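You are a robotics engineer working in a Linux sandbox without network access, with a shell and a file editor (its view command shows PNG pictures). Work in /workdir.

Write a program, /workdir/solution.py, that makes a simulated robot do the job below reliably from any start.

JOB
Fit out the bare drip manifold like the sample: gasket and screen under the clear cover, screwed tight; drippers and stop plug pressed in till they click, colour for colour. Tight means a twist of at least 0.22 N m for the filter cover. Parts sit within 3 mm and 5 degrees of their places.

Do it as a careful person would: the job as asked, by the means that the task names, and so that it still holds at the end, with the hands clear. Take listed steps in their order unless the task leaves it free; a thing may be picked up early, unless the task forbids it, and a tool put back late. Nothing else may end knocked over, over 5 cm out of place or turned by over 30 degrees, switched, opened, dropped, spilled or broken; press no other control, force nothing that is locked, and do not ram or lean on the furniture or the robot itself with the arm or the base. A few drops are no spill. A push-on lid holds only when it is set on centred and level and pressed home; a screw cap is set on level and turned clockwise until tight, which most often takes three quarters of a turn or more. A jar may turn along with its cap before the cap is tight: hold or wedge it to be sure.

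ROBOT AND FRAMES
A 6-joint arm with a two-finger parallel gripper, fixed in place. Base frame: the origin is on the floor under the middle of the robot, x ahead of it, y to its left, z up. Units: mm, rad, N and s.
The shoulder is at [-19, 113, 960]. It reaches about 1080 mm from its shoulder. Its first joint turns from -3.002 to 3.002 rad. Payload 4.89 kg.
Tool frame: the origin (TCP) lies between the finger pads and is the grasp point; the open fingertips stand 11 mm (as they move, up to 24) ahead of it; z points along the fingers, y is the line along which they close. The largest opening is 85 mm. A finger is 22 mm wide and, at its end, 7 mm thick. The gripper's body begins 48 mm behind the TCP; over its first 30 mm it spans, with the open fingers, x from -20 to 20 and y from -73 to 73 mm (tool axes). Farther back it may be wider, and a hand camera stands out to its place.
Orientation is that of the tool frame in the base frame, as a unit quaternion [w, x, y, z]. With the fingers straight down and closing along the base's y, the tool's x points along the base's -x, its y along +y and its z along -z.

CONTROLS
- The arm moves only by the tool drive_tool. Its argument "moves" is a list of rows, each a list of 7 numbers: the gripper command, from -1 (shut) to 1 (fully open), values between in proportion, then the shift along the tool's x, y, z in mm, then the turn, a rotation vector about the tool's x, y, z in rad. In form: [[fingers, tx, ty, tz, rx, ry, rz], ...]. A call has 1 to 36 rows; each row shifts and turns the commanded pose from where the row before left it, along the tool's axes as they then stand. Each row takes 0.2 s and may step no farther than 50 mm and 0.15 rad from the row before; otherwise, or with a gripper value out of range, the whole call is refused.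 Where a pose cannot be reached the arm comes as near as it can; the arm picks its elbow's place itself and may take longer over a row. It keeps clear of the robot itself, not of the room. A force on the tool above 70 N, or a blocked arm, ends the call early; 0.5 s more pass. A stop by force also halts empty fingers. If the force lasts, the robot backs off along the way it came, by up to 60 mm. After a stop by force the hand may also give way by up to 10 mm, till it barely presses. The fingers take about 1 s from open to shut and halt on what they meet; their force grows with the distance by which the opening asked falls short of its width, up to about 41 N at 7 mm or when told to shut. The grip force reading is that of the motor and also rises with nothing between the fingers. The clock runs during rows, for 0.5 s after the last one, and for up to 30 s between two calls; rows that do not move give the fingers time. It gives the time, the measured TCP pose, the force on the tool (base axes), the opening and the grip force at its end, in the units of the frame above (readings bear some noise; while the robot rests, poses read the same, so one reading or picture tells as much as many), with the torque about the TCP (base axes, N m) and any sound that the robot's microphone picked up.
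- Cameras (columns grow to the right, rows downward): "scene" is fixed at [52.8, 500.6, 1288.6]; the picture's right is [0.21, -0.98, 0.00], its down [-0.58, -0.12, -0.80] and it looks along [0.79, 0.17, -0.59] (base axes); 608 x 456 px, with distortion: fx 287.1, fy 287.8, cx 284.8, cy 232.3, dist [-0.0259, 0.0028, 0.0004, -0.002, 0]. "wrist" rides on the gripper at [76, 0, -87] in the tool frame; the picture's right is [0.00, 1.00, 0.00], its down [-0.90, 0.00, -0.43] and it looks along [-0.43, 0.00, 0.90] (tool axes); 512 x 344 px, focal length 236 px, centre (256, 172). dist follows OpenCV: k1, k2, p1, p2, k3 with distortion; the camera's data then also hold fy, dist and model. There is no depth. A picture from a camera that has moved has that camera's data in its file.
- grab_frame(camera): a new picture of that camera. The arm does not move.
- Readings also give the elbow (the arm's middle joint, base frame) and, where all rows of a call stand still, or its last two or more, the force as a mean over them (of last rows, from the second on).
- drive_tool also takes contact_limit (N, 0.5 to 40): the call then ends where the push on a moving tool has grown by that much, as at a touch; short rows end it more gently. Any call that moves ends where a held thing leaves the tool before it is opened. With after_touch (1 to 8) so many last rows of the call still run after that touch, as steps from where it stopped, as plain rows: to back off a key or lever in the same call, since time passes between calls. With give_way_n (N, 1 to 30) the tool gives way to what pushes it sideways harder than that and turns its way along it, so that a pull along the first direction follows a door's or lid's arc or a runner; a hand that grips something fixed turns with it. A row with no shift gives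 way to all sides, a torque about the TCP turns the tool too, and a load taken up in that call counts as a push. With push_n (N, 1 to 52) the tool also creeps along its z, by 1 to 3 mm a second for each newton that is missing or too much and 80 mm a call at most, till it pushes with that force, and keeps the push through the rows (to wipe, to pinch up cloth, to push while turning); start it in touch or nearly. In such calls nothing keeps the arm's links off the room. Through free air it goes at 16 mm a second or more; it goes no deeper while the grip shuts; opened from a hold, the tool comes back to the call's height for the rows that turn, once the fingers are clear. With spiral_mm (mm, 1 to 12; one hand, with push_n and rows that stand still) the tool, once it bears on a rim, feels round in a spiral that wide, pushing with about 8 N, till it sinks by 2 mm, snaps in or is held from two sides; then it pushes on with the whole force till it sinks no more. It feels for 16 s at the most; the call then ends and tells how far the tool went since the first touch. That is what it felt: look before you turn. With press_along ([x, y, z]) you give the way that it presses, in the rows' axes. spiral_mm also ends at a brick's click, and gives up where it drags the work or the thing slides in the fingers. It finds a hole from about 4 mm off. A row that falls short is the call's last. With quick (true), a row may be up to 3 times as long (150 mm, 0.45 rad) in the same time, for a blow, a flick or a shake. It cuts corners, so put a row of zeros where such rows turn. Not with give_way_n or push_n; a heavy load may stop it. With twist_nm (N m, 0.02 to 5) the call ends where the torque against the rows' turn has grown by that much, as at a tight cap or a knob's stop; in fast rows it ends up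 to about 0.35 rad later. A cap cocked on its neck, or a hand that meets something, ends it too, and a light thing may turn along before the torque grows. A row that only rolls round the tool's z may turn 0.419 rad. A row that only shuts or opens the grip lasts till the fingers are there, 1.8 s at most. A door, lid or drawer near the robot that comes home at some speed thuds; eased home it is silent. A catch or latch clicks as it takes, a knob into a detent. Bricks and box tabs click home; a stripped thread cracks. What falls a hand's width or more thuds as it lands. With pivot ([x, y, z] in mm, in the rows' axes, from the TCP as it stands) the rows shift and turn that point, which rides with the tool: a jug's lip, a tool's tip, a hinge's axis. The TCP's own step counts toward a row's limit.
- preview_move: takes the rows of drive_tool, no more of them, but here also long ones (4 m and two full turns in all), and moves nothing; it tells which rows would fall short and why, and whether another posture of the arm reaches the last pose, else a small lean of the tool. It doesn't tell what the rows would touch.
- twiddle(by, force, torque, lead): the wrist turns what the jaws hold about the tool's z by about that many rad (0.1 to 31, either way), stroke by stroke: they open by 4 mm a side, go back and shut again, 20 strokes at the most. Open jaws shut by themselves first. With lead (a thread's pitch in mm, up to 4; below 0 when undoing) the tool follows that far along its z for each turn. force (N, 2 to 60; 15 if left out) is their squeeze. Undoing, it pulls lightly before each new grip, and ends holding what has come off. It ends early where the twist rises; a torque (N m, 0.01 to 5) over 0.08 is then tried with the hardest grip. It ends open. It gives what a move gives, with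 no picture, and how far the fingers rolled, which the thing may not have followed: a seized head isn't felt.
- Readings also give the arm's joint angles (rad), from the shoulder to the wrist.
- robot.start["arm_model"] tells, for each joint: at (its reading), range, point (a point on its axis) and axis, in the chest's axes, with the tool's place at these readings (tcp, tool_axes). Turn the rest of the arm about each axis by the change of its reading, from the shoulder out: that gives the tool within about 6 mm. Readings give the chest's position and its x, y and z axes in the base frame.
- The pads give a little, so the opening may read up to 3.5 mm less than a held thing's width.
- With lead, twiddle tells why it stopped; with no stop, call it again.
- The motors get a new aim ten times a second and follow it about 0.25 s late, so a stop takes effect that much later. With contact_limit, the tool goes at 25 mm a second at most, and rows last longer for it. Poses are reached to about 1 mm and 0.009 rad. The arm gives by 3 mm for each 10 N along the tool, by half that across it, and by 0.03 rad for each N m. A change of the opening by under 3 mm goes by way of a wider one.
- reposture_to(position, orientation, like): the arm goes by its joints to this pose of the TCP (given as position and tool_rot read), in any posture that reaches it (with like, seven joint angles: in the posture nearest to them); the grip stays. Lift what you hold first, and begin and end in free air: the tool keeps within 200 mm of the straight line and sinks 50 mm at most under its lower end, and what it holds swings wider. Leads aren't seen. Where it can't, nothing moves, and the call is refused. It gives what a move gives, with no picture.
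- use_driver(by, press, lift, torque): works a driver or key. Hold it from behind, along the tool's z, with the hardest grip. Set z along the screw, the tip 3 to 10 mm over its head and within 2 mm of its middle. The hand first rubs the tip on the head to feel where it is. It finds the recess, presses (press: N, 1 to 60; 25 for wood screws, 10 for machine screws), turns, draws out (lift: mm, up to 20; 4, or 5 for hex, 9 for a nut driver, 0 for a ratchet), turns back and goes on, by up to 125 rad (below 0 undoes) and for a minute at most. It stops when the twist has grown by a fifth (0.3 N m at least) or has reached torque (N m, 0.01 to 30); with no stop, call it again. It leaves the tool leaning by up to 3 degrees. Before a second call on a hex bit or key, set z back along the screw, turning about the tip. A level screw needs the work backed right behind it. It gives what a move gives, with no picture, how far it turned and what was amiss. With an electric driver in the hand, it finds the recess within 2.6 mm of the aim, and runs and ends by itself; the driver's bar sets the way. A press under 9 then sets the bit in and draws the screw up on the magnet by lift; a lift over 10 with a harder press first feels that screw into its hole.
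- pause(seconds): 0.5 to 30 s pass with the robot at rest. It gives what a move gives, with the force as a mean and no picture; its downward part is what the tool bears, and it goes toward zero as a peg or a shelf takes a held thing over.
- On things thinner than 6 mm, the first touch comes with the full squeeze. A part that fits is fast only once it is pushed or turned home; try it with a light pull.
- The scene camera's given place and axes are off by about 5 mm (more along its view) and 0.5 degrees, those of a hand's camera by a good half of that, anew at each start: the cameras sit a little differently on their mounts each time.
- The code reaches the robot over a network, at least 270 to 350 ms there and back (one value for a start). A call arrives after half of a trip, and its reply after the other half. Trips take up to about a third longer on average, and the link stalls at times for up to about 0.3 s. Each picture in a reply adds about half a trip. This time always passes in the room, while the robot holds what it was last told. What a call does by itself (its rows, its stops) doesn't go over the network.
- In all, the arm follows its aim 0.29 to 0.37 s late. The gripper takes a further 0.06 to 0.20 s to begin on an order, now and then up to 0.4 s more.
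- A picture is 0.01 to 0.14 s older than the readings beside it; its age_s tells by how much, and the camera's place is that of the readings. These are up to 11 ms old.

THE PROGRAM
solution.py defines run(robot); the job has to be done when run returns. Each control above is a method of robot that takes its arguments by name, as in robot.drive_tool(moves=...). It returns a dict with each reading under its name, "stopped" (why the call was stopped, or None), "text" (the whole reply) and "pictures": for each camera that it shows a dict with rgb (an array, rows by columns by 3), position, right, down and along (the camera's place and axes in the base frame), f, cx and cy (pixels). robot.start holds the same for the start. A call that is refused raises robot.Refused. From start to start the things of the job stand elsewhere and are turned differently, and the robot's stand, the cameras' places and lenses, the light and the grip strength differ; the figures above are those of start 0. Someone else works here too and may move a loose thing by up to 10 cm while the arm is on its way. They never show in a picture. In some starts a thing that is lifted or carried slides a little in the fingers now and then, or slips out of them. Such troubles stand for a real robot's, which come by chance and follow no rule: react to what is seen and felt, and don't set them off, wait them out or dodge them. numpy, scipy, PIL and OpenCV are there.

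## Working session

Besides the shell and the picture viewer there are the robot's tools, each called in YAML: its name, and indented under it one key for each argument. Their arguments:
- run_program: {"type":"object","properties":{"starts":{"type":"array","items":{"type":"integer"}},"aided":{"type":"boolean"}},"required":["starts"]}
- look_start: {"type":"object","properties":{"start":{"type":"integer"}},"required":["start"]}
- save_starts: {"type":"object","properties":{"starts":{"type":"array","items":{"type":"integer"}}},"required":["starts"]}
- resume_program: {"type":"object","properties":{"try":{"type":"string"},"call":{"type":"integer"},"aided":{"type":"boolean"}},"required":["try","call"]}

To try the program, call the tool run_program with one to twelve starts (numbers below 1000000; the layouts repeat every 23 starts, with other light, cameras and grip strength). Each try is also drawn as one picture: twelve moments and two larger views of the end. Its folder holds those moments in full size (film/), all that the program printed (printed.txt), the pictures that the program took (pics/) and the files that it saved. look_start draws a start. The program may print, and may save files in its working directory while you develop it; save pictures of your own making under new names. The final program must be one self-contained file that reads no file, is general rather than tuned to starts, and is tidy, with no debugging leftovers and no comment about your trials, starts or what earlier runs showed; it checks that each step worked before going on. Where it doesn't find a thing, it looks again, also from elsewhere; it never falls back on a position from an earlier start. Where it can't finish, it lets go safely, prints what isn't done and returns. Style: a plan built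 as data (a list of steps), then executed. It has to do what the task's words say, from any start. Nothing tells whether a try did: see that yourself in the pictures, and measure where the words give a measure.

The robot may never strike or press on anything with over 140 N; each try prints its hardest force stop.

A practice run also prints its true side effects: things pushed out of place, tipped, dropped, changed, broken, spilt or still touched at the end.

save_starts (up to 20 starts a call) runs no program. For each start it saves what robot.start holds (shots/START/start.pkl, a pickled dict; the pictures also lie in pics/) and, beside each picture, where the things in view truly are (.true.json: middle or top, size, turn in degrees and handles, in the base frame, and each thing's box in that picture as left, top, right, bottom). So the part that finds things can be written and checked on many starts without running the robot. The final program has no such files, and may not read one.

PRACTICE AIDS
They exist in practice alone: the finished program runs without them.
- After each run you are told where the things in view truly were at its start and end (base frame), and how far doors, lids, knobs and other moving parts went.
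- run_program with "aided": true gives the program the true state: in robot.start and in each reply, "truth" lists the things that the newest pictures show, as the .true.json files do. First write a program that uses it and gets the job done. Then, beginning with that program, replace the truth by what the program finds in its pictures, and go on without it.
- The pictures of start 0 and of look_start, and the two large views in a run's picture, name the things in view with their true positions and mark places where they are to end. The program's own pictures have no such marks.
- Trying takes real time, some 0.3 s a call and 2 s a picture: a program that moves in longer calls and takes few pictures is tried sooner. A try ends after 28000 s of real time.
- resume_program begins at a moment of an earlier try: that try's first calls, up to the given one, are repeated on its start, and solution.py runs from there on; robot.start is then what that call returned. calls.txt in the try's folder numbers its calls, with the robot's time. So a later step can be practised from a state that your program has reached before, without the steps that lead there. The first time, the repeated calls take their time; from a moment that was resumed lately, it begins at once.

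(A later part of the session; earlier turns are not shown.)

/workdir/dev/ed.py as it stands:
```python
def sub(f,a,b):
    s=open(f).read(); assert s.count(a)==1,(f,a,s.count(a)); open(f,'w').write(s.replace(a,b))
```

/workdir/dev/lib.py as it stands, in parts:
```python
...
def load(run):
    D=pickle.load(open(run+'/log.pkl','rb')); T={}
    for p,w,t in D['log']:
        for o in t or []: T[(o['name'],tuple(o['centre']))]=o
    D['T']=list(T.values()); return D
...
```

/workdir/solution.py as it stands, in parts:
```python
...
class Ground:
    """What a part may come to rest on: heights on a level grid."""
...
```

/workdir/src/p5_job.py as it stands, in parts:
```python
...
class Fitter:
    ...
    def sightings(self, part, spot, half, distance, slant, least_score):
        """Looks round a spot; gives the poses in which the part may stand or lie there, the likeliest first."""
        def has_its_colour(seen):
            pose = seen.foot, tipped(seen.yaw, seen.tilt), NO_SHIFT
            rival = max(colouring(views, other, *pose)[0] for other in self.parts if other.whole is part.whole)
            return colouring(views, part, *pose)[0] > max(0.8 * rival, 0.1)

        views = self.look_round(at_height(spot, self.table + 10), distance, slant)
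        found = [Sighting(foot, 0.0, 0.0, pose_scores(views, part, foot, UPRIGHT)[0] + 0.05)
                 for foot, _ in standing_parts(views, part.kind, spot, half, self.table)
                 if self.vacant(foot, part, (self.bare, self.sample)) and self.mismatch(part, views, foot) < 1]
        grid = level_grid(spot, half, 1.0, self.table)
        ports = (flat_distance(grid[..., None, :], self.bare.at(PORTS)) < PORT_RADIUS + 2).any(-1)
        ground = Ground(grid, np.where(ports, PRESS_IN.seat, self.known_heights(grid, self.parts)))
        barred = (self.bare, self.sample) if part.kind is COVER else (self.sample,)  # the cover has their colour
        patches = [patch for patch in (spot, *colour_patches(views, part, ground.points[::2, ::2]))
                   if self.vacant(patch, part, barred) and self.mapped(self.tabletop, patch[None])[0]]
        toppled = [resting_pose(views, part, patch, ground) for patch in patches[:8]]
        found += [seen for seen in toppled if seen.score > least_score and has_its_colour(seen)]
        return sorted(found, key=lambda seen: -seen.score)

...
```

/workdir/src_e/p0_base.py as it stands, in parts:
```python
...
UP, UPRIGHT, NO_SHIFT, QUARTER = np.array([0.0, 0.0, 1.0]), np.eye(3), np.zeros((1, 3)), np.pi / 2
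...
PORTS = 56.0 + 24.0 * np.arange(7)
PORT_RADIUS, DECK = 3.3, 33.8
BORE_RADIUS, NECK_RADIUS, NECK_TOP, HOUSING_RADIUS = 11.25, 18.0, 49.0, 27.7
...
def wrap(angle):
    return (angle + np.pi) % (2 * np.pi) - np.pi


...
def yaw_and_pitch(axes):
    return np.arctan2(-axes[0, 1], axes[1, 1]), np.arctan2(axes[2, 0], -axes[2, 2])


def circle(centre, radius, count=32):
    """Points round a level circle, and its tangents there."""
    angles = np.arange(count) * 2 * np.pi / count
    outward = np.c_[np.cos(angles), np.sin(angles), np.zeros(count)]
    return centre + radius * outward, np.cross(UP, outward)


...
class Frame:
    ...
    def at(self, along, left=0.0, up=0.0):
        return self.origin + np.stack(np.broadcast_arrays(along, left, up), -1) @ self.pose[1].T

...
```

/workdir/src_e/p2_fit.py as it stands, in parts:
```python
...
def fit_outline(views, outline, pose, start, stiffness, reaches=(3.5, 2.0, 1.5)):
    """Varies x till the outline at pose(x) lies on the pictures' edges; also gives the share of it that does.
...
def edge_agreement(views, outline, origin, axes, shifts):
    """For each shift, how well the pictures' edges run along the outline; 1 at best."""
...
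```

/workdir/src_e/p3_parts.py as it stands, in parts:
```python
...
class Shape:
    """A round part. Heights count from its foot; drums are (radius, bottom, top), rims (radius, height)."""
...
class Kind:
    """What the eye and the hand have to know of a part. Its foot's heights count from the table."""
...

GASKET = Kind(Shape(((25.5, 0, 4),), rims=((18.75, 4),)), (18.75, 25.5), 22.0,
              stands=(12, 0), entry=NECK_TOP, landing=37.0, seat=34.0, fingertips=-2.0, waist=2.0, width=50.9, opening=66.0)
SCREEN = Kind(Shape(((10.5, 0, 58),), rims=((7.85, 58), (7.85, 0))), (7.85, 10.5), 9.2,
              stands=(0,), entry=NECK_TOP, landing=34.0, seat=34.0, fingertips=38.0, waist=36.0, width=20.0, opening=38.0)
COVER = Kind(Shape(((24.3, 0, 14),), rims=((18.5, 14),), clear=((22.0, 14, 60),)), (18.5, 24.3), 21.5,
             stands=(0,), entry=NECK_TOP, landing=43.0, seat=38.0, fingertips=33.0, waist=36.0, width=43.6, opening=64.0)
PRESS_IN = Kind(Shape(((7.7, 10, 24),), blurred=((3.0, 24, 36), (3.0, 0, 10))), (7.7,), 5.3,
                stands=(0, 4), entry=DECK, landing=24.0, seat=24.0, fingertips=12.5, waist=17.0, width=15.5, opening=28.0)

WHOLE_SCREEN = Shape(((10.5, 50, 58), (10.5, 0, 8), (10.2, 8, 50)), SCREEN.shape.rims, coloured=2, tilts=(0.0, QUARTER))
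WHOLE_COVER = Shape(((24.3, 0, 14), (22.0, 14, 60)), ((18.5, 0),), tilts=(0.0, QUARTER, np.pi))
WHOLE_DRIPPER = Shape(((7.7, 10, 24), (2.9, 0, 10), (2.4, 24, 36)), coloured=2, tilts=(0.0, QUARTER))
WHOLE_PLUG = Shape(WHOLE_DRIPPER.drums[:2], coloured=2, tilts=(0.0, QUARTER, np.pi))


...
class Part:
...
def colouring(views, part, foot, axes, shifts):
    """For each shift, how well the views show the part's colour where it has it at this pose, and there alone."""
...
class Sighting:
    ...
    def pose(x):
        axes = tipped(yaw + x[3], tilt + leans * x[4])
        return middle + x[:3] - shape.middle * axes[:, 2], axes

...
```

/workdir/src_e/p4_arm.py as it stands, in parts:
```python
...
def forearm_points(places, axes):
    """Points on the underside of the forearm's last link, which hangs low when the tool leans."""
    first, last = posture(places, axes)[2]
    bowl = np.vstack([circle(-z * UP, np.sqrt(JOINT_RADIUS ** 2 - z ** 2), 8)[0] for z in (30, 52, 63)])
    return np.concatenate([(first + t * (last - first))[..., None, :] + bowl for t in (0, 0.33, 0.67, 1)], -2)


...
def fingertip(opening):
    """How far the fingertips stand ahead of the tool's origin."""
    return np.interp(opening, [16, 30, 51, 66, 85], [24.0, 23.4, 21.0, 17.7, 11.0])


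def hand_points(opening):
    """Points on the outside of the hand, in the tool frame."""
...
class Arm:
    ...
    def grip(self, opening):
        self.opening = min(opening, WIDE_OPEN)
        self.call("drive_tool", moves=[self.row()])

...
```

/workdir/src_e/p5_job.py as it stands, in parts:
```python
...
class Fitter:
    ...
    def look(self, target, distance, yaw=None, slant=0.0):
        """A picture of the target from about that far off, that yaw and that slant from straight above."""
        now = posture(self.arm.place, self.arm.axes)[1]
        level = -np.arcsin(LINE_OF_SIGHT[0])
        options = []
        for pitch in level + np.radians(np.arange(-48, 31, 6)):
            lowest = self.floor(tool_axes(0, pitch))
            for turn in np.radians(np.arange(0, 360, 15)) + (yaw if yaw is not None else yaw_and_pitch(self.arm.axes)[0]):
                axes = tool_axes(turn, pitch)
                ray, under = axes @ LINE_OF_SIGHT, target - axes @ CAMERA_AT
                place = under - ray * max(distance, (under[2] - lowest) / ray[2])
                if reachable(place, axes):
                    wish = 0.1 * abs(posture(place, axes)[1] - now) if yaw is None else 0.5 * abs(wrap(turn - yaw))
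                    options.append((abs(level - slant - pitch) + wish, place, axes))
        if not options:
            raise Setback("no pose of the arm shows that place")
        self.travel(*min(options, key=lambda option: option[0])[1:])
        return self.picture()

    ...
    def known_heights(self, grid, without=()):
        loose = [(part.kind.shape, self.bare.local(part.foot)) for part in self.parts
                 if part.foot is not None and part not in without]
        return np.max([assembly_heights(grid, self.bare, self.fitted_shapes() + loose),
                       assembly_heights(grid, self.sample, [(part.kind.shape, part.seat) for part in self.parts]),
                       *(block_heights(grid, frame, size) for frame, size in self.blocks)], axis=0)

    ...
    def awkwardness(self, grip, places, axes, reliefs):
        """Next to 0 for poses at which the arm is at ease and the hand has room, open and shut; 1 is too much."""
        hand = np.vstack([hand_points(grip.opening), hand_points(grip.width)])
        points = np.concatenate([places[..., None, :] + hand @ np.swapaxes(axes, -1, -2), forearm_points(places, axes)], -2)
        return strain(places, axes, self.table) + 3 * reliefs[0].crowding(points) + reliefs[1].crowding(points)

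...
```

```bash
cd /workdir; awk 'length>120 {print FILENAME":"FNR": "length}' src/p?_*.py | wc -l; awk 'length>120 {print FILENAME":"FNR": "$0}' src/p?_*.py; cat src/p1_cam.py src/p2_fit.py
```

```text
17
src/p2_fit.py:117:     curves += [circle([0, 0, z], r) for r, z in ((BORE_RADIUS, NECK_TOP), (NECK_RADIUS, NECK_TOP), (HOUSING_RADIUS, DECK))]
src/p2_fit.py:152:         return edge_agreement(views, partial(manifold_outline, fitted=fitted), frame.at(along), frame.pose[1], NO_SHIFT)[0]
src/p3_parts.py:78:               stands=(12, 0), entry=NECK_TOP, landing=37.0, seat=34.0, fingertips=-2.0, waist=2.0, width=50.9, opening=66.0)
src/p3_parts.py:80:               stands=(0,), entry=NECK_TOP, landing=34.0, seat=34.0, fingertips=38.0, waist=36.0, width=20.0, opening=38.0)
src/p3_parts.py:82:              stands=(0,), entry=NECK_TOP, landing=43.0, seat=38.0, fingertips=33.0, waist=36.0, width=43.6, opening=64.0)
src/p3_parts.py:84:                 stands=(0, 4), entry=DECK, landing=24.0, seat=24.0, fingertips=12.5, waist=17.0, width=15.5, opening=28.0)
src/p3_parts.py:171:     return fit_outline([view], outline, lambda x: (x, UPRIGHT), foot + shifts[score.argmax()], [0.3, 0.3, 20], (2.0, 1.5))
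src/p3_parts.py:242:     return edge_agreement(views, part.whole.outline, foot, axes, shifts) + 0.5 * colouring(views, part, foot, axes, shifts)
src/p3_parts.py:246:     """The score at which a pose is believed: higher for what is white, grey or of the table's colour, like much else."""
src/p4_arm.py:6:     """How far the arm is stretched at this pose, the angle of its last joint, and the ends of the forearm's last link."""
src/p4_arm.py:46:     sections += [(tip - 20, 11, half, half + 14), (tip - 37, 16, half, half + 33), (tip - 58, 20, half, max(half + 33, 62)),
src/p5_job.py:121:             for turn in np.radians(np.arange(0, 360, 15)) + (yaw if yaw is not None else yaw_and_pitch(self.arm.axes)[0]):
src/p5_job.py:181:         ports = [Part(f"dripper of port {k + 1}", PRESS_IN, along, None, WHOLE_DRIPPER) for k, along in enumerate(PORTS)]
src/p5_job.py:268:         rows = {tuple(np.round(frame.origin / 8)): frame for frame in rows if abs(wrap(frame.yaw - self.bare.yaw)) < QUARTER
src/p5_job.py:335:         points = np.concatenate([places[..., None, :] + hand @ np.swapaxes(axes, -1, -2), forearm_points(places, axes)], -2)
src/p5_job.py:405:             cost += max(part.set_downs - 1, 0) * (flat_distance(feet, part.last_seen) < 70)  # not in the same spot again
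src/p5_job.py:409:                 cost += self.awkwardness(part.kind, waists - fingertip(hold.width) * next_axes[:, 2], next_axes, reliefs)


# ---------------------------------------------------------------- pictures

class View:
    """A picture and its camera. mount is the shift and the turn that correct the camera's given place."""

    def __init__(self, picture, mount=None, opening=None):
        self.rgb = np.asarray(picture["rgb"], np.float32)
        self.size = np.array(self.rgb.shape[1::-1])
        left, _, right = np.linalg.svd(np.array([picture[k] for k in ("right", "down", "along")]).T)
        self.given_axes, self.given_place = left @ right, np.array(picture["position"], float)
        self.focal = np.array([picture["f"], picture.get("fy", picture["f"])])
        self.centre = np.array([picture["cx"], picture["cy"]]) - 0.5
        self.distortion = picture.get("dist")
        self.hidden = np.zeros(self.rgb.shape[:2], bool) if opening is None else self.finger_mask(opening)
        self.correct(np.zeros(6) if mount is None else mount)
        self.grain = cache(lambda: edge_grain(self.rgb))

    def correct(self, mount):
        self.place = self.given_place + self.given_axes @ mount[:3]
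        self.axes = self.given_axes @ turned(mount[3:])

    def finger_mask(self, opening):
        mask = np.zeros(self.rgb.shape[:2], np.uint8)
        gap, top = 0.95 * opening - 8, np.interp(opening, [16, 51, 85], [176, 180, 192])
        for side in (-1, 1):
            outline = [(gap, top), (gap + 42, top), (gap + 95, 245), (gap + 190, 285), (260, 300), (260, 400),
                       (0, 400), (0, 318), (gap + 22, 318), (gap + 22, 275), (gap, 250)]
            cv2.fillPoly(mask, [np.int32([(self.centre[0] + side * u, v) for u, v in outline])], 1)
        return mask.astype(bool)

    def hide(self, points):
        """Leaves out the part of the picture that a solid with these corners fills."""
        mask = np.zeros(self.rgb.shape[:2], np.uint8)
        cv2.fillConvexPoly(mask, cv2.convexHull(np.int32(np.clip(self.project(points), -2000, 2000))), 1)
        self.hidden |= ndimage.binary_dilation(mask, iterations=4)

    def project(self, points):
        local = (points - self.place) @ self.axes
        xy = local[..., :2] / np.maximum(local[..., 2:], 1e-3)
        if self.distortion is not None:
            r2 = np.minimum((xy ** 2).sum(-1, keepdims=True), 4.0)
            xy = xy * (1 + self.distortion[0] * r2 + self.distortion[1] * r2 ** 2)
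        return xy * self.focal + self.centre

    def on_plane(self, pixels, z):
        xy = (pixels - self.centre) / self.focal
        rays = np.concatenate([xy, np.ones_like(xy[..., :1])], -1) @ self.axes.T
        return self.place + rays * (z - self.place[2]) / rays[..., 2:]

    def shows(self, pixels, margin=2):
        inside = ((pixels >= margin) & (pixels < self.size - 1 - margin)).all(-1)
        index = np.where(inside[..., None], pixels, 0).astype(int)
        return inside & ~self.hidden[index[..., 1], index[..., 0]]

    def sample(self, pixels, image=None):
        image = self.rgb if image is None else image
        grid = np.clip(pixels, -10, 5000).astype(np.float32).reshape(-1, 2)
        count = len(grid)
        grid = np.resize(grid, (count // 256 + 1, 256, 2))
        values = cv2.remap(image, grid, None, cv2.INTER_LINEAR, borderMode=cv2.BORDER_REPLICATE)
        return values.reshape(-1, *image.shape[2:])[:count].reshape(*pixels.shape[:-1], *image.shape[2:])

    def colours(self, points):
        """The colours that the picture has at these places, and whether it shows them."""
        pixels = self.project(points)
        return self.sample(pixels), self.shows(pixels)


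def edge_grain(rgb):
    """The direction of the edge at each pixel as the cosine and sine of twice its normal's angle; 0 where plain."""
    smooth = cv2.GaussianBlur(np.sqrt(rgb + 8), (0, 0), 0.7)
    gx, gy = (cv2.Sobel(smooth, -1, *order, scale=1 / 8) for order in ((1, 0), (0, 1)))
    energy = (gx * gx + gy * gy).sum(-1) + 0.3 ** 2
    return np.stack([(gx * gx - gy * gy).sum(-1) / energy, 2 * (gx * gy).sum(-1) / energy], -1)


def level_grid(centre, half, step, z):
    """A square of points at height z."""
    ticks = np.arange(-half, half + step / 2, step)
    x, y = np.meshgrid(centre[0] + ticks, centre[1] + ticks)
    return np.stack([x, y, np.full_like(x, z)], -1)


def hue_saturation_value(rgb):
    hsv = cv2.cvtColor(np.asarray(rgb, np.float32).reshape(-1, 1, 3), cv2.COLOR_RGB2HSV)
    return np.moveaxis(hsv.reshape(np.shape(rgb)), -1, 0)


def is_wood(rgb):
    hue, saturation, value = hue_saturation_value(rgb)
    return (hue > 14) & (hue < 46) & (saturation > 0.42) & (value > 70)


def peaks(score, spacing, count):
    """Indices of the highest local maxima, the best first."""
    found = np.argwhere((score == ndimage.maximum_filter(score, spacing)) & (score > 0))
    return [tuple(i) for i in found[np.argsort(-score[tuple(found.T)])[:count]]]


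def likely_spots(view, hand):
    """Dark patches on wood within reach, as the fixed camera shows them; those near the hand come first."""
    grid = level_grid((0, 0), 1200, 8, USUAL_TABLE + 15)
    rgb, shown = view.colours(grid)
    wood = is_wood(rgb) & shown
    dark = shown & ~wood & (rgb.max(-1) < 0.55 * np.median(rgb[wood].max(-1) if wood.any() else 200))
    share = lambda mask, mm: ndimage.gaussian_filter(mask.astype(float), mm / 8)
    score = np.minimum(share(dark, 60), 0.4) * share(wood, 130) / (share(shown, 130) + 0.1)
    score *= np.abs(flat_distance(grid, SHOULDER) - 750) < 200
    score *= np.exp(-wrap(np.arctan2(grid[..., 1], grid[..., 0]) - bearing(hand)) ** 2 / 2)
    return [grid[i] for i in peaks(score, 31, 3)]


# ---------------------------------------------------------------- outlines and their fit to pictures

def segment(a, b, count):
    """Points along a line, and its tangents there."""
    a, b = np.array(a, float), np.array(b, float)
    return a + (np.arange(count)[:, None] + 0.5) / count * (b - a), np.tile(unit(b - a), (count, 1))


def joined(curves):
    return tuple(np.vstack(arrays) for arrays in zip(*curves))


def behind(points, eye, drums):
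    """Which points are hidden from eye by drums (radius, bottom, top) that stand round the frame's z."""
    rays, hidden = eye - points, np.zeros(len(points), bool)
    nearest = -(points[:, :2] * rays[:, :2]).sum(1) / ((rays[:, :2] ** 2).sum(1) + 1e-9)
    for radius, bottom, top in drums:
        ends = (np.array([[bottom + 0.3], [top - 0.3]]) - points[:, 2]) / (rays[:, 2] + 1e-9)
        first, last = np.sort(np.clip(ends, 0, 1), axis=0)
        passing = points + np.clip(nearest, first, last)[:, None] * rays
        hidden |= (last > first) & (np.hypot(passing[:, 0], passing[:, 1]) < radius - 0.3)
    return hidden


def edges_near(view, points, tangents, reach):
    """The picture's edges within reach pixels of an outline: their pixels, normals and whether there is one."""
    pixels = view.project(points)
    along = view.project(points + 0.1 * tangents) - pixels
    along /= np.linalg.norm(along, axis=1, keepdims=True) + 1e-9
    normals = along[:, ::-1] * [1, -1]
    steps = np.arange(-reach - 1.5, reach + 1.6, 0.25)
    profile = np.mean([view.sample(pixels[:, None] + steps[:, None] * normals[:, None] + k * along[:, None])
                       for k in (-0.7, 0, 0.7)], axis=0)
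    slope = np.linalg.norm(ndimage.gaussian_filter1d(profile, 2, axis=1, order=1), axis=2) * 4
    clear = slope > 2.0 + 0.025 * profile.mean(2)
    crest = clear & (slope >= np.roll(slope, 1, 1)) & (slope > np.roll(slope, -1, 1)) & (np.abs(steps) <= reach)
    best = (crest * np.sqrt(slope) * np.exp(-(steps / reach) ** 2)).argmax(1)
    before, top, after = (slope[np.arange(len(best)), best + k] for k in (-1, 0, 1))
    offset = steps[best] + 0.125 * (after - before) / np.maximum(2 * top - before - after, 1e-6)
    return pixels + offset[:, None] * normals, normals, crest.any(1) & view.shows(pixels)


def seen_outline(view, outline, origin, axes):
    """What the view can show of a thing's outline, in the thing's own frame."""
    points, tangents = outline((view.place - origin) @ axes)
    shown = view.shows(view.project(origin + points @ axes.T))
    return points[shown], tangents[shown]


def fit_outline(views, outline, pose, start, stiffness, reaches=(3.5, 2.0, 1.5)):
    """Varies x till the outline at pose(x) lies on the pictures' edges; also gives the share of it that does.

    stiffness holds each number of x to its start, in pixels for each of its units.
    """
    x = start = np.array(start, float)
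    stiffness = np.asarray(stiffness, float)
    for reach in reaches:
        (origin, axes), matches, total = pose(x), [], 0
        for view in views:
            points, tangents = seen_outline(view, outline, origin, axes)
            if len(points):
                pixels, normals, found = edges_near(view, origin + points @ axes.T, tangents @ axes.T, reach)
                matches.append((view, points[found], pixels[found], normals[found]))
                total += len(points)
        if not matches:
            return x, 0.0

        def misses(y):
            origin, axes = pose(y)
            return np.concatenate([((view.project(origin + points @ axes.T) - pixels) * normals).sum(1)
                                   for view, points, pixels, normals in matches])

        x = least_squares(lambda y: np.r_[misses(y), (y - start) * stiffness], x, loss="cauchy",
                          f_scale=0.25 * reach, x_scale="jac", max_nfev=12).x
    return x, (np.abs(misses(x)) < 0.8).sum() / max(total, 20)


def edge_agreement(views, outline, origin, axes, shifts):
    """For each shift, how well the pictures' edges run along the outline; 1 at best."""
    score, count = np.zeros(len(shifts)), 0
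    for view in views:
        points, tangents = seen_outline(view, outline, origin, axes)
        points, tangents = origin + points @ axes.T, tangents @ axes.T
        along = view.project(points + 0.1 * tangents) - view.project(points)
        angle = 2 * np.arctan2(along[:, 1], along[:, 0]) + np.pi
        pixels = view.project(points + shifts[:, None])
        grain = view.sample(pixels, view.grain())
        score += ((grain[..., 0] * np.cos(angle) + grain[..., 1] * np.sin(angle)) * view.shows(pixels)).sum(1)
        count += len(points)
    return score / max(count, 20)


def ring_score(views, grid, radii):
    """For each point of a level grid, how well edges run round it at these radii in all views; 1 at best."""
    step = grid[0, 1, 0] - grid[0, 0, 0]
    total, count = 0.0, 0.0
    for view in views:
        rgb, shown = view.colours(grid)
        shown = ndimage.binary_erosion(shown, iterations=2)
        total, count = total + edge_grain(rgb) * shown[..., None], count + shown
    total /= np.maximum(count, min(len(views), 2))[..., None]
    ring = level_grid((0, 0), step * np.ceil(max(radii) / step + 2), step, 0.0)
    weight = sum(np.exp(-((np.hypot(ring[..., 0], ring[..., 1]) - radius) / step) ** 2) for radius in radii)
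    angle = 2 * np.arctan2(ring[..., 1], ring[..., 0])
    return sum(cv2.filter2D(total[..., k], -1, weight * wave(angle) / weight.sum())
               for k, wave in enumerate((np.cos, np.sin)))


# ---------------------------------------------------------------- the manifolds in pictures

def manifold_outline(eye, fitted=()):
    """The edges of a manifold that show from eye, in its frame; fitted lists the shapes on it and their feet."""
    (near, far), wide, bar = BASE_SPAN, BASE_HALF_WIDTH, BAR_HALF_WIDTH
    curves = [circle([along, 0, DECK], PORT_RADIUS, 14) for along in PORTS]
    curves += [circle([0, 0, z], r) for r, z in ((BORE_RADIUS, NECK_TOP), (NECK_RADIUS, NECK_TOP), (HOUSING_RADIUS, DECK))]
    curves += [segment([35, v, DECK], [BAR_END, v, DECK], 22) for v in (-bar, bar)]
    curves += [segment([BAR_END, -bar, DECK], [BAR_END, bar, DECK], 8)]
    for v in (-wide, wide):
        z = BASE_TOP * ((eye[1] - v) * v < 0)
        curves.append(segment([near, v, z], [far, v, z], 30))
    for u in (near, far):
        z = BASE_TOP * ((eye[0] - u) * u < 0)
        curves.append(segment([u, -wide, z], [u, wide, z], 12))
    for shape, foot in fitted:
        points, tangents = shape.outline(eye - foot)
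        curves.append((points + foot, tangents))
    points, tangents = joined(curves)
    hidden = behind(points, eye, [(HOUSING_RADIUS, 0, DECK), (NECK_RADIUS, 0, NECK_TOP)])
    for shape, foot in fitted:
        hidden |= behind(points - foot, eye - foot, shape.drums + shape.blurred)
    for z in (14.0, 23.0, DECK - 1):
        u, v, _ = (points + (eye - points) * (z - points[:, 2:]) / (eye[2] - points[:, 2:])).T
        hidden |= (np.abs(v) < bar + 1) & (u > 0) & (u < far + 1) & (points[:, 2] < z)
    return points[~hidden], tangents[~hidden]


def fit_manifold(views, frame, fitted=(), pivot=90.0, yaw_stiffness=3.0):
    """The manifold's place near the given one, and the share of its outline that the pictures bear out."""
    def placed(x):
        return Frame(at_height(x[:2], frame.origin[2]) - pivot * heading(x[2]), x[2])

    x, share = fit_outline(views, partial(manifold_outline, fitted=fitted), lambda x: placed(x).pose,
                           [*frame.at(pivot)[:2], frame.yaw], [0.05, 0.05, yaw_stiffness])
    return placed(x), share


def off_by_whole_ports(views, frame, fitted, leeway):
    """Whether the pictures bear the manifold out better further along its row: all ports look alike."""
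    def agreement(along):
        return edge_agreement(views, partial(manifold_outline, fitted=fitted), frame.at(along), frame.pose[1], NO_SHIFT)[0]

    return any(agreement(side * along) > agreement(0.0) + leeway for along in PORTS[1:5] - PORTS[0] for side in (-1, 1))


def dark_bars(view, table):
    """The middles of long dark things that lie on wood."""
    grid = level_grid(view.on_plane(view.centre, table), 700, 5, table + 15)
    rgb, shown = view.colours(grid)
    wood = is_wood(rgb) & shown
    if wood.mean() < 0.005:
        return []
    dark = shown & ~is_wood(rgb) & (rgb.max(-1) < 0.65 * np.median(rgb[wood].max(-1)))
    patch = level_grid((0, 0), 170, 5, 0.0)
    score = 0.0
    for yaw in np.radians(np.arange(0, 180, 12)):
        u, v, _ = np.abs(np.moveaxis(Frame(np.zeros(3), yaw).local(patch), -1, 0))
        inside, around = (u < 120) & (v < 30), (u < 155) & (v < 62) & ((u > 132) | (v > 42))
        share = lambda mask, area: (cv2.filter2D(np.float32(mask), -1, area / area.sum()) /
                                    np.maximum(cv2.filter2D(np.float32(shown), -1, area / area.sum()), 0.7))
        score = np.maximum(score, share(dark, inside) ** 2 * np.minimum(share(wood, around), 0.6))
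    return [grid[i] for i in peaks(score - 0.12, 41, 2)]


def holes(view, around, z):
    """The middles of port-sized dark spots at height z."""
    grid = level_grid(around, 230, 0.8, z)
    rgb, shown = view.colours(grid)
    light = cv2.GaussianBlur(np.log(rgb.mean(-1) + 12), (0, 0), 1.6)
    rim = np.round(circle(np.zeros(3), 7.5, 12)[0][:, :2]).astype(int)
    depth = np.min([np.roll(light, step, (0, 1)) for step in rim], axis=0) - light
    return np.reshape([grid[i] for i in peaks((depth - 0.15) * shown, 11, 60)], (-1, 3))


def rows_of_seven(points, slack):
    """Yields the indices of seven points that are lined up like ports, in both directions."""
    if len(points) < len(PORTS):
        return
    tree, length = cKDTree(points[:, :2]), PORTS[-1] - PORTS[0]
    for first, last in np.argwhere(np.abs(flat_distance(points[:, None], points) - length) < slack * length):
        off, index = tree.query(np.linspace(points[first, :2], points[last, :2], len(PORTS)))
        if off.max() < 2.5:
            yield index


def frame_of_row(points, table):
    yaw = bearing(points[-1] - points[0])
    return Frame(at_height(points.mean(0) - PORTS.mean() * heading(yaw), table), yaw)


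def right_way_round(views, frame):
    """How much darker it is round the filter than beyond the last port."""
    def dark_share(along):
        dark = []
        for view in views:
            rgb, shown = view.colours(frame.at(*np.meshgrid(along, np.linspace(-28, 28, 9)), BASE_TOP))
            dark += list((~is_wood(rgb) & (rgb.max(-1) < 150))[shown])
        return np.mean(dark) if len(dark) > 10 else 0.5

    return dark_share(np.linspace(-28, 30, 9)) - dark_share(np.linspace(228, 285, 9))


def find_bare_manifold(view, around, table):
    """The manifold with seven empty ports; their spacing in the picture tells its height."""
    points, fits = holes(view, around, table + DECK), []
    for index in rows_of_seven(points, 0.12):
        row = points[index]
        row = view.place + (row - view.place) * (PORTS[-1] - PORTS[0]) / flat_distance(row[0], row[-1])
        fits.append(fit_manifold([view], frame_of_row(row, row[0, 2] - DECK)))
    frame, share = max(fits, key=lambda fit: fit[1] + right_way_round([view], fit[0]), default=(None, 0.0))
    return frame if share > 0.5 else None


def calibrate(views, frame):
    """The camera's true mount and the manifold's true place, from several views of it."""
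    found = [(view, find_bare_manifold(view, frame.at(100), frame.origin[2])) for view in views]
    found = [(view, own) for view, own in found if own and flat_distance(own.origin, frame.origin) < 22]
    if len(found) < 4:
        raise Setback("too few views show the bare manifold")
    marks = ([0, 0, 0, PORTS[0], PORTS[-1], 200, 200], [-30, 0, 30, 0, 0, -30, 30], [11, 49, 11, 34, 34, 11, 11])
    seen = [(view, view.project(own.at(*marks))) for view, own in found]
    stiffness = [0.05] * 3 + [25] * 3 + [0.001] * 4

    def placed(x):
        for view, _ in seen:
            view.correct(x[:6])
        return Frame(x[6:9], x[9])

    def misses(x):
        points = placed(x).at(*marks)
        return np.concatenate([(view.project(points) - pixels).ravel() for view, pixels in seen])

    start = np.r_[np.zeros(6), frame.origin, frame.yaw]
    x = least_squares(lambda x: np.r_[misses(x), (x - start) * stiffness], start, loss="soft_l1", x_scale="jac").x
    x, share = fit_outline([view for view, _ in seen], manifold_outline, lambda x: placed(x).pose, x, stiffness)
    if share < 0.5:
        raise Setback("the views of the manifold do not agree")
    return x[:6], Frame(x[6:9], x[9])
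```

```bash
cd /workdir; cat > /tmp/ed2.py <<'E'
exec(open('dev/ed.py').read())
sub('src/p2_fit.py','''    curves += [circle([0, 0, z], r) for r, z in ((BORE_RADIUS, NECK_TOP), (NECK_RADIUS, NECK_TOP), (HOUSING_RADIUS, DECK))]
''','''    curves += [circle(NECK_TOP * UP, BORE_RADIUS), circle(NECK_TOP * UP, NECK_RADIUS), circle(DECK * UP, HOUSING_RADIUS)]
'''.replace('''circle(NECK_TOP * UP, BORE_RADIUS), circle(NECK_TOP * UP, NECK_RADIUS), circle(DECK * UP, HOUSING_RADIUS)]''','''circle(NECK_TOP * UP, radius) for radius in (BORE_RADIUS, NECK_RADIUS)]
    curves += [circle(DECK * UP, HOUSING_RADIUS)]'''))
sub('src/p2_fit.py','''        return edge_agreement(views, partial(manifold_outline, fitted=fitted), frame.at(along), frame.pose[1], NO_SHIFT)[0]

''','''        return edge_agreement(views, outline, frame.at(along), frame.pose[1], NO_SHIFT)[0]

    outline = partial(manifold_outline, fitted=fitted)
''')
s=open('src/p3_parts.py').read()
a=s.index('GASKET = Kind('); b=s.index('WHOLE_SCREEN =')
s=s[:a]+'''GASKET = Kind(Shape(((25.5, 0, 4),), rims=((18.75, 4),)),
              face_edges=(18.75, 25.5), face_middle=22.0, stands=(12, 0), entry=NECK_TOP, landing=37.0, seat=34.0,
              fingertips=-2.0, waist=2.0, width=50.9, opening=66.0)
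SCREEN = Kind(Shape(((10.5, 0, 58),), rims=((7.85, 58), (7.85, 0))),
              face_edges=(7.85, 10.5), face_middle=9.2, stands=(0,), entry=NECK_TOP, landing=34.0, seat=34.0,
              fingertips=38.0, waist=36.0, width=20.0, opening=38.0)
COVER = Kind(Shape(((24.3, 0, 14),), rims=((18.5, 14),), clear=((22.0, 14, 60),)),
             face_edges=(18.5, 24.3), face_middle=21.5, stands=(0,), entry=NECK_TOP, landing=43.0, seat=38.0,
             fingertips=33.0, waist=36.0, width=43.6, opening=64.0)
PRESS_IN = Kind(Shape(((7.7, 10, 24),), blurred=((3.0, 24, 36), (3.0, 0, 10))),
                face_edges=(7.7,), face_middle=5.3, stands=(0, 4), entry=DECK, landing=24.0, seat=24.0,
                fingertips=12.5, waist=17.0, width=15.5, opening=28.0)

'''+s[b:]
open('src/p3_parts.py','w').write(s)
sub('src/p3_parts.py','''    return fit_outline([view], outline, lambda x: (x, UPRIGHT), foot + shifts[score.argmax()], [0.3, 0.3, 20], (2.0, 1.5))''','''    start = foot + shifts[score.argmax()]
    return fit_outline([view], outline, lambda x: (x, UPRIGHT), start, [0.3, 0.3, 20], (2.0, 1.5))''')
sub('src/p3_parts.py','''    return edge_agreement(views, part.whole.outline, foot, axes, shifts) + 0.5 * colouring(views, part, foot, axes, shifts)''','''    edges = edge_agreement(views, part.whole.outline, foot, axes, shifts)
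    return edges + 0.5 * colouring(views, part, foot, axes, shifts)''')
sub('src/p3_parts.py','''higher for what is white, grey or of the table's colour, like much else.''','''higher for what is white, grey or wood-coloured, like much else.''')
sub('src/p4_arm.py','''How far the arm is stretched at this pose, the angle of its last joint, and the ends of the forearm's last link.''','''The arm's stretch at this pose, the angle of its last joint, and the ends of the forearm's last link.''')
sub('src/p4_arm.py','''    sections += [(tip - 20, 11, half, half + 14), (tip - 37, 16, half, half + 33), (tip - 58, 20, half, max(half + 33, 62)),
                 (-48, 20, 0, 62), (-78, 38, 0, 62)]''','''    sections += [(tip - 20, 11, half, half + 14), (tip - 37, 16, half, half + 33),
                 (tip - 58, 20, half, max(half + 33, 62)), (-48, 20, 0, 62), (-78, 38, 0, 62)]''')
sub('src/p5_job.py','''        options = []
        for pitch in level + np.radians(np.arange(-48, 31, 6)):''','''        first_turn, options = yaw_and_pitch(self.arm.axes)[0] if yaw is None else yaw, []
        for pitch in level + np.radians(np.arange(-48, 31, 6)):''')
sub('src/p5_job.py','''for turn in np.radians(np.arange(0, 360, 15)) + (yaw if yaw is not None else yaw_and_pitch(self.arm.axes)[0]):''','''for turn in first_turn + np.radians(np.arange(0, 360, 15)):''')
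sub('src/p5_job.py','''[Part(f"dripper of port {k + 1}", PRESS_IN, along, None, WHOLE_DRIPPER) for k, along in enumerate(PORTS)]''','''[Part(f"dripper of port {k}", PRESS_IN, along, None, WHOLE_DRIPPER) for k, along in enumerate(PORTS, 1)]''')
sub('src/p5_job.py','''        rows = {tuple(np.round(frame.origin / 8)): frame for frame in rows if abs(wrap(frame.yaw - self.bare.yaw)) < QUARTER
''','''        rows = {tuple(np.round(frame.origin / 8)): frame for frame in rows
                if abs(wrap(frame.yaw - self.bare.yaw)) < QUARTER
''')
sub('src/p5_job.py','''        hand = np.vstack([hand_points(grip.opening), hand_points(grip.width)])
        points = np.concatenate([places[..., None, :] + hand @ np.swapaxes(axes, -1, -2), forearm_points(places, axes)], -2)
''','''        hand = np.vstack([hand_points(grip.opening), hand_points(grip.width)]) @ np.swapaxes(axes, -1, -2)
        points = np.concatenate([places[..., None, :] + hand, forearm_points(places, axes)], -2)
''')
sub('src/p5_job.py','''  # not in the same spot again''','''  # try another spot''')
sub('src/p5_job.py','''                cost += self.awkwardness(part.kind, waists - fingertip(hold.width) * next_axes[:, 2], next_axes, reliefs)''','''                next_places = waists - fingertip(hold.width) * next_axes[:, 2]
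                cost += self.awkwardness(part.kind, next_places, next_axes, reliefs)''')
E
python /tmp/ed2.py; awk 'length>120 {print FILENAME":"FNR": "$0}' src/p?_*.py; sed -n 148,158p src/p2_fit.py; ls -la /tmp/n?.*
```

```text
def off_by_whole_ports(views, frame, fitted, leeway):
    """Whether the pictures bear the manifold out better further along its row: all ports look alike."""
    def agreement(along):
        return edge_agreement(views, outline, frame.at(along), frame.pose[1], NO_SHIFT)[0]

    outline = partial(manifold_outline, fitted=fitted)
    return any(agreement(side * along) > agreement(0.0) + leeway for along in PORTS[1:5] - PORTS[0] for side in (-1, 1))


-rw-r--r-- 1 agent agent 0 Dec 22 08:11 /tmp/n0.txt
-rw-r--r-- 1 agent agent 0 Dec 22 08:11 /tmp/n1.txt
```

```bash
cd /workdir; cat > dev/cmpnear.py <<'E'
import pickle,sys
A,B=[pickle.load(open(p,'rb')) for p in sys.argv[1:3]]
def v(r): return 'none' if r['s']<r['sure'] else 'good' if r['d']<3.5 else 'off'
for R in (A,B): print({k:sum(v(r)==k for r in R.values()) for k in ('good','off','none')})
for k in A:
    a,b=A[k],B[k]
    if v(a)!=v(b) or v(a)=='off' or (v(a)=='none' and a['truth'] and a['truth'][2]<12) or abs(a.get('tilt',0)-b.get('tilt',0))>8: print(k,a['name'],a['truth'],*['| %s s%.2f d%.1f t%.0f'%(v(r),r['s'],r.get('d',0),r.get('tilt',0)) for r in (a,b)])
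E
for i in $(seq 56); do [ -f /tmp/n0.pkl -a -f /tmp/n1.pkl ] && break; sleep 10; done; cat /tmp/n?.txt; python dev/cmpnear.py /tmp/n0.pkl /tmp/n1.pkl
```

```text
Traceback (most recent call last):
  File "/workdir/dev/cmpnear.py", line 2, in <module>
    A,B=[pickle.load(open(p,'rb')) for p in sys.argv[1:3]]
                     ~~~~^^^^^^^^
FileNotFoundError: [Errno 2] No such file or directory: '/tmp/n0.pkl'
```

```bash
cd /workdir; ps aux | grep tnear | head; ls -la /tmp/n?.*; cat /tmp/n?.txt; awk 'length>120 {print FILENAME":"FNR}' src/p?_*.py; grep -c DeadEnd src/p?_*.py
```

```text
agent    10958  0.0  0.0   7696  3216 ?        S    08:11   0:00 timeout 2400 python dev/tnear.py /tmp/n0.pkl
agent    10960  0.0  0.0   7696  3140 ?        S    08:11   0:00 timeout 2400 python dev/tnear.py /tmp/n1.pkl
agent    11207  0.0  0.0   4320  2656 ?        S    08:34   0:00 grep tnear
-rw-r--r-- 1 agent agent 0 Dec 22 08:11 /tmp/n0.txt
-rw-r--r-- 1 agent agent 0 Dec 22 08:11 /tmp/n1.txt
src/p0_base.py:1
src/p1_cam.py:0
src/p2_fit.py:0
src/p3_parts.py:0
src/p4_arm.py:0
src/p5_job.py:4
```

```bash
cd /workdir; for i in $(seq 56); do [ -f /tmp/n0.pkl -a -f /tmp/n1.pkl ] && break; sleep 10; done; cat /tmp/n?.txt; ls /tmp/n?.pkl && python dev/cmpnear.py /tmp/n0.pkl /tmp/n1.pkl
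```

```text
/tmp/n0.pkl
/tmp/n1.pkl
{'good': 102, 'off': 1, 'none': 7}
{'good': 104, 'off': 1, 'none': 5}
036/40.11 dripper of port 1 ([333.0, -533.0, 750.0], 75, 1) | none s0.52 d2.8 t90 | good s0.69 d0.4 t73
037/38.9 dripper of port 2 ([357.0, 825.0, 748.0], 91, 1) | none s0.53 d2.0 t90 | good s0.70 d0.5 t90
037/43.9 screen [] | off s1.23 d99.0 t0 | off s1.23 d99.0 t0
```

```bash
cd /workdir; python - <<'E'
exec(open('/workdir/dev/ed.py').read())
sub('/workdir/src/p5_job.py','''        ground = Ground(grid, np.where(ports, PRESS_IN.seat, self.known_heights(grid, self.parts)))''','''        heights = ndimage.grey_erosion(self.known_heights(grid, self.parts), 3)  # a part may lie hard against a wall
        ground = Ground(grid, np.where(ports, PRESS_IN.seat, heights))''')
E
rm -rf src_e; cat build.sh; ./build.sh final; python dev/names.py solution.py; wc -l solution.py; awk 'length>120' solution.py | wc -l; grep -nE "print|open\(|pickle|truth|trial|start [0-9]" solution.py | cut -c1-140; python -m pyflakes solution.py 2>&1 | head; cat src/p?_*.py src/t_recover.py src/t_log.py > solution.py
```

```text
#!/bin/bash
cd /workdir; if [ "$1" = final ]; then cat src/p?_*.py > solution.py; else cat src/p?_*.py src/t_log.py > solution.py; fi; python -m py_compile solution.py && python -m pyflakes solution.py 2>/dev/null; wc -l solution.py
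1747 solution.py
undefined set()
unused ['_eye']
attrs set()
long []
1747 solution.py
0
1706:        print(f"setback: {title}: {setback}")
1731:            print(f"done: {step.title}")
1742:        print(f"not done: {step.title}")
1745:            print(f"not fitted: the {part.name}")
1747:        print("the manifold is fitted out")
python3.13: No module named pyflakes
```

run_program:
  starts: [48,38,40]
  aided: true

```text
start 48: the program ran to its end; ended at 1588 s after 625 calls; force stops 0; side effects: drip pink on the floor; picture: runs/039_start48/film.png
truly, at the start (base frame, mm): bare drip manifold middle [140.0, 825.0, 764.0], turned 46.0 degrees; gasket middle [45.0, 652.0, 754.0], turned -41.0 degrees; filter screen middle [12.0, 725.0, 769.0], turned 167.0 degrees; filter cover middle [-25.0, 759.0, 770.0], turned -45.0 degrees; dripper middle [209.0, 721.0, 758.0], turned 134.0 degrees; dripper middle [302.0, 982.0, 758.0], turned -99.0 degrees; stop plug middle [247.0, 817.0, 756.0], turned -45.0 degrees; dripper middle [-55.0, 799.0, 758.0], turned -25.0 degrees; dripper middle [308.0, 924.0, 758.0], turned -94.0 degrees; dripper middle [256.0, 767.0, 758.0], turned 116.0 degrees; dripper middle [120.0, 634.0, 758.0], turned -42.0 degrees; gasket rest middle [45.0, 652.0, 746.0], turned 49.0 degrees; dripper holder middle [196.0, 766.0, 747.0], turned 45.0 degrees
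truly, at the end (base frame, mm): bare drip manifold middle [140.0, 825.0, 764.0], turned 46.0 degrees; gasket middle [81.0, 758.0, 776.0], turned 116.0 degrees; filter screen middle [81.0, 757.0, 803.0], turned 57.0 degrees; filter cover middle [80.0, 758.0, 814.0], turned -88.0 degrees; dripper middle [119.0, 798.0, 782.0], turned -139.0 degrees; dripper middle [135.0, 815.0, 782.0], turned 9.0 degrees; stop plug middle [152.0, 833.0, 776.0], turned -56.0 degrees; dripper middle [168.0, 850.0, 782.0], turned -115.0 degrees; dripper middle [185.0, 868.0, 782.0], turned 11.0 degrees; dripper middle [202.0, 885.0, 782.0], turned -166.0 degrees; dripper middle [217.0, 963.0, 8.0], turned 60.0 degrees; dripper holder middle [196.0, 766.0, 747.0], turned 45.0 degrees; sample drip manifold middle [60.0, 902.0, 789.0], turned 45.0 degrees; gasket rest middle [45.0, 652.0, 746.0], turned 49.0 degrees
DROP screen rise (array([-73.,  25.,  29.]), 0)
DROP dripper of port 7 seat (array([ 242.,   43., -732.]), 91)
DROP dripper of port 5 seat (array([176.,   0.,  42.]), 0)
DROP dripper of port 4 way (array([ 4., 45.,  8.]), 91)
setback: fit the dripper of port 4: the dripper of port 4 has left the hand
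not fitted: the dripper of port 7
the manifold is fitted out
t 1587.5 pics 124 cpu 313

start 38: the program ran to its end; ended at 1599 s after 628 calls; force stops 0; side effects: none; picture: runs/039_start38/film.png
truly, at the start (base frame, mm): bare drip manifold middle [275.0, 821.0, 764.0], turned 44.0 degrees; gasket middle [174.0, 648.0, 754.0], turned -42.0 degrees; filter screen middle [100.0, 660.0, 769.0], turned -138.0 degrees; filter cover middle [82.0, 723.0, 770.0], turned 57.0 degrees; dripper middle [337.0, 766.0, 762.0], turned -45.0 degrees; dripper middle [414.0, 842.0, 762.0], turned -45.0 degrees; stop plug middle [489.0, 897.0, 752.0], turned -37.0 degrees; dripper middle [302.0, 672.0, 758.0], turned 56.0 degrees; dripper middle [251.0, 637.0, 758.0], turned -49.0 degrees; dripper middle [363.0, 791.0, 762.0], turned -45.0 degrees; dripper middle [286.0, 715.0, 762.0], turned -45.0 degrees; gasket rest middle [174.0, 648.0, 746.0], turned 48.0 degrees; mouldy soil block middle [49.0, 856.0, 761.0], turned -25.0 degrees
truly, at the end (base frame, mm): bare drip manifold middle [275.0, 821.0, 764.0], turned 44.0 degrees; gasket middle [212.0, 756.0, 776.0], turned -35.0 degrees; filter screen middle [213.0, 752.0, 804.0], turned -155.0 degrees; filter cover middle [209.0, 744.0, 814.0], turned 47.0 degrees; dripper middle [253.0, 795.0, 782.0], turned 123.0 degrees; dripper middle [270.0, 812.0, 782.0], turned -45.0 degrees; stop plug middle [287.0, 828.0, 776.0], turned -143.0 degrees; dripper middle [305.0, 845.0, 782.0], turned -2.0 degrees; dripper middle [322.0, 862.0, 782.0], turned 35.0 degrees; dripper middle [339.0, 878.0, 782.0], turned -45.0 degrees; dripper middle [356.0, 895.0, 782.0], turned 147.0 degrees; dripper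 holder middle [337.0, 766.0, 747.0], turned 45.0 degrees; sample drip manifold middle [202.0, 902.0, 789.0], turned 45.0 degrees; gasket rest middle [174.0, 648.0, 746.0], turned 48.0 degrees; mouldy soil block middle [49.0, 856.0, 761.0], turned -25.0 degrees; vermiculite cup middle [21.0, 1011.0, 783.0], turned -45.0 degrees
DROP cover seat (array([-11.,  -7.,  74.]), 19)
DROP dripper of port 5 seat (array([175.,  -0.,  42.]), 0)
DROP dripper of port 4 seat (array([152.,   0.,  42.]), 0)
DROP stop plug seat (array([108.,   0.,  43.]), 35)
the manifold is fitted out
t 1599.0 pics 125 cpu 271

start 40: the program ran to its end; ended at 2540 s after 1004 calls; force stops 0; side effects: none; picture: runs/039_start40/film.png
truly, at the start (base frame, mm): bare drip manifold middle [386.0, -585.0, 764.0], turned -86.0 degrees; gasket middle [303.0, -379.0, 754.0], turned -174.0 degrees; filter screen middle [389.0, -428.0, 769.0], turned -121.0 degrees; filter cover middle [561.0, -346.0, 770.0], turned -154.0 degrees; dripper middle [303.0, -580.0, 762.0], turned 180.0 degrees; dripper middle [283.0, -763.0, 758.0], turned 42.0 degrees; stop plug middle [328.0, -823.0, 752.0], turned 16.0 degrees; dripper middle [303.0, -472.0, 762.0], turned 180.0 degrees; dripper middle [261.0, -518.0, 758.0], turned 88.0 degrees; dripper middle [303.0, -616.0, 762.0], turned 180.0 degrees; dripper middle [303.0, -508.0, 762.0], turned 180.0 degrees; mouldy soil block middle [570.0, -440.0, 761.0], turned -160.0 degrees; sample drip manifold middle [495.0, -580.0, 789.0], turned -90.0 degrees; gasket rest middle [303.0, -379.0, 746.0], turned -84.0 degrees; plastic plant pot middle [710.0, -390.0, 785.0], turned 180.0 degrees; dripper holder middle [303.0, -580.0, 747.0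], turned -90.0 degrees
truly, at the end (base frame, mm): bare drip manifold middle [385.0, -585.0, 764.0], turned -86.0 degrees; gasket middle [376.0, -495.0, 776.0], turned -174.0 degrees; filter screen middle [377.0, -495.0, 803.0], turned -115.0 degrees; filter cover middle [376.0, -495.0, 814.0], turned -166.0 degrees; dripper middle [380.0, -551.0, 782.0], turned -170.0 degrees; dripper middle [381.0, -575.0, 782.0], turned 51.0 degrees; stop plug middle [383.0, -599.0, 776.0], turned -149.0 degrees; dripper middle [384.0, -623.0, 782.0], turned -54.0 degrees; dripper middle [386.0, -647.0, 782.0], turned -51.0 degrees; dripper middle [388.0, -671.0, 782.0], turned 171.0 degrees; dripper middle [389.0, -695.0, 782.0], turned 66.0 degrees; dripper holder middle [302.0, -580.0, 747.0], turned -90.0 degrees; sample drip manifold middle [495.0, -580.0, 789.0], turned -90.0 degrees; gasket rest middle [303.0, -379.0, 746.0], turned -84.0 degrees; mouldy soil block middle [570.0, -440.0, 761.0], turned -160.0 degrees; seed dish middle [720.0, -690.0, 753.0], turned 180.0 degrees
DROP dripper of port 7 way (array([119., -27.,  30.]), 0)
DROP dripper of port 6 rise (array([200.,   0.,  42.]), 0)
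DROP dripper of port 5 way (array([ 65., -46.,   8.]), 91)
DROP dripper of port 4 seat (array([153.,  -0.,  42.]), 0)
DROP dripper of port 2 seat (array([81., -0., 43.]), 0)
DROP dripper of port 1 way (array([ 87., -25.,  20.]), 91)
DROP stop plug way (array([275., -19.,  12.]), 180)
the manifold is fitted out
t 2539.6 pics 200 cpu 478
```

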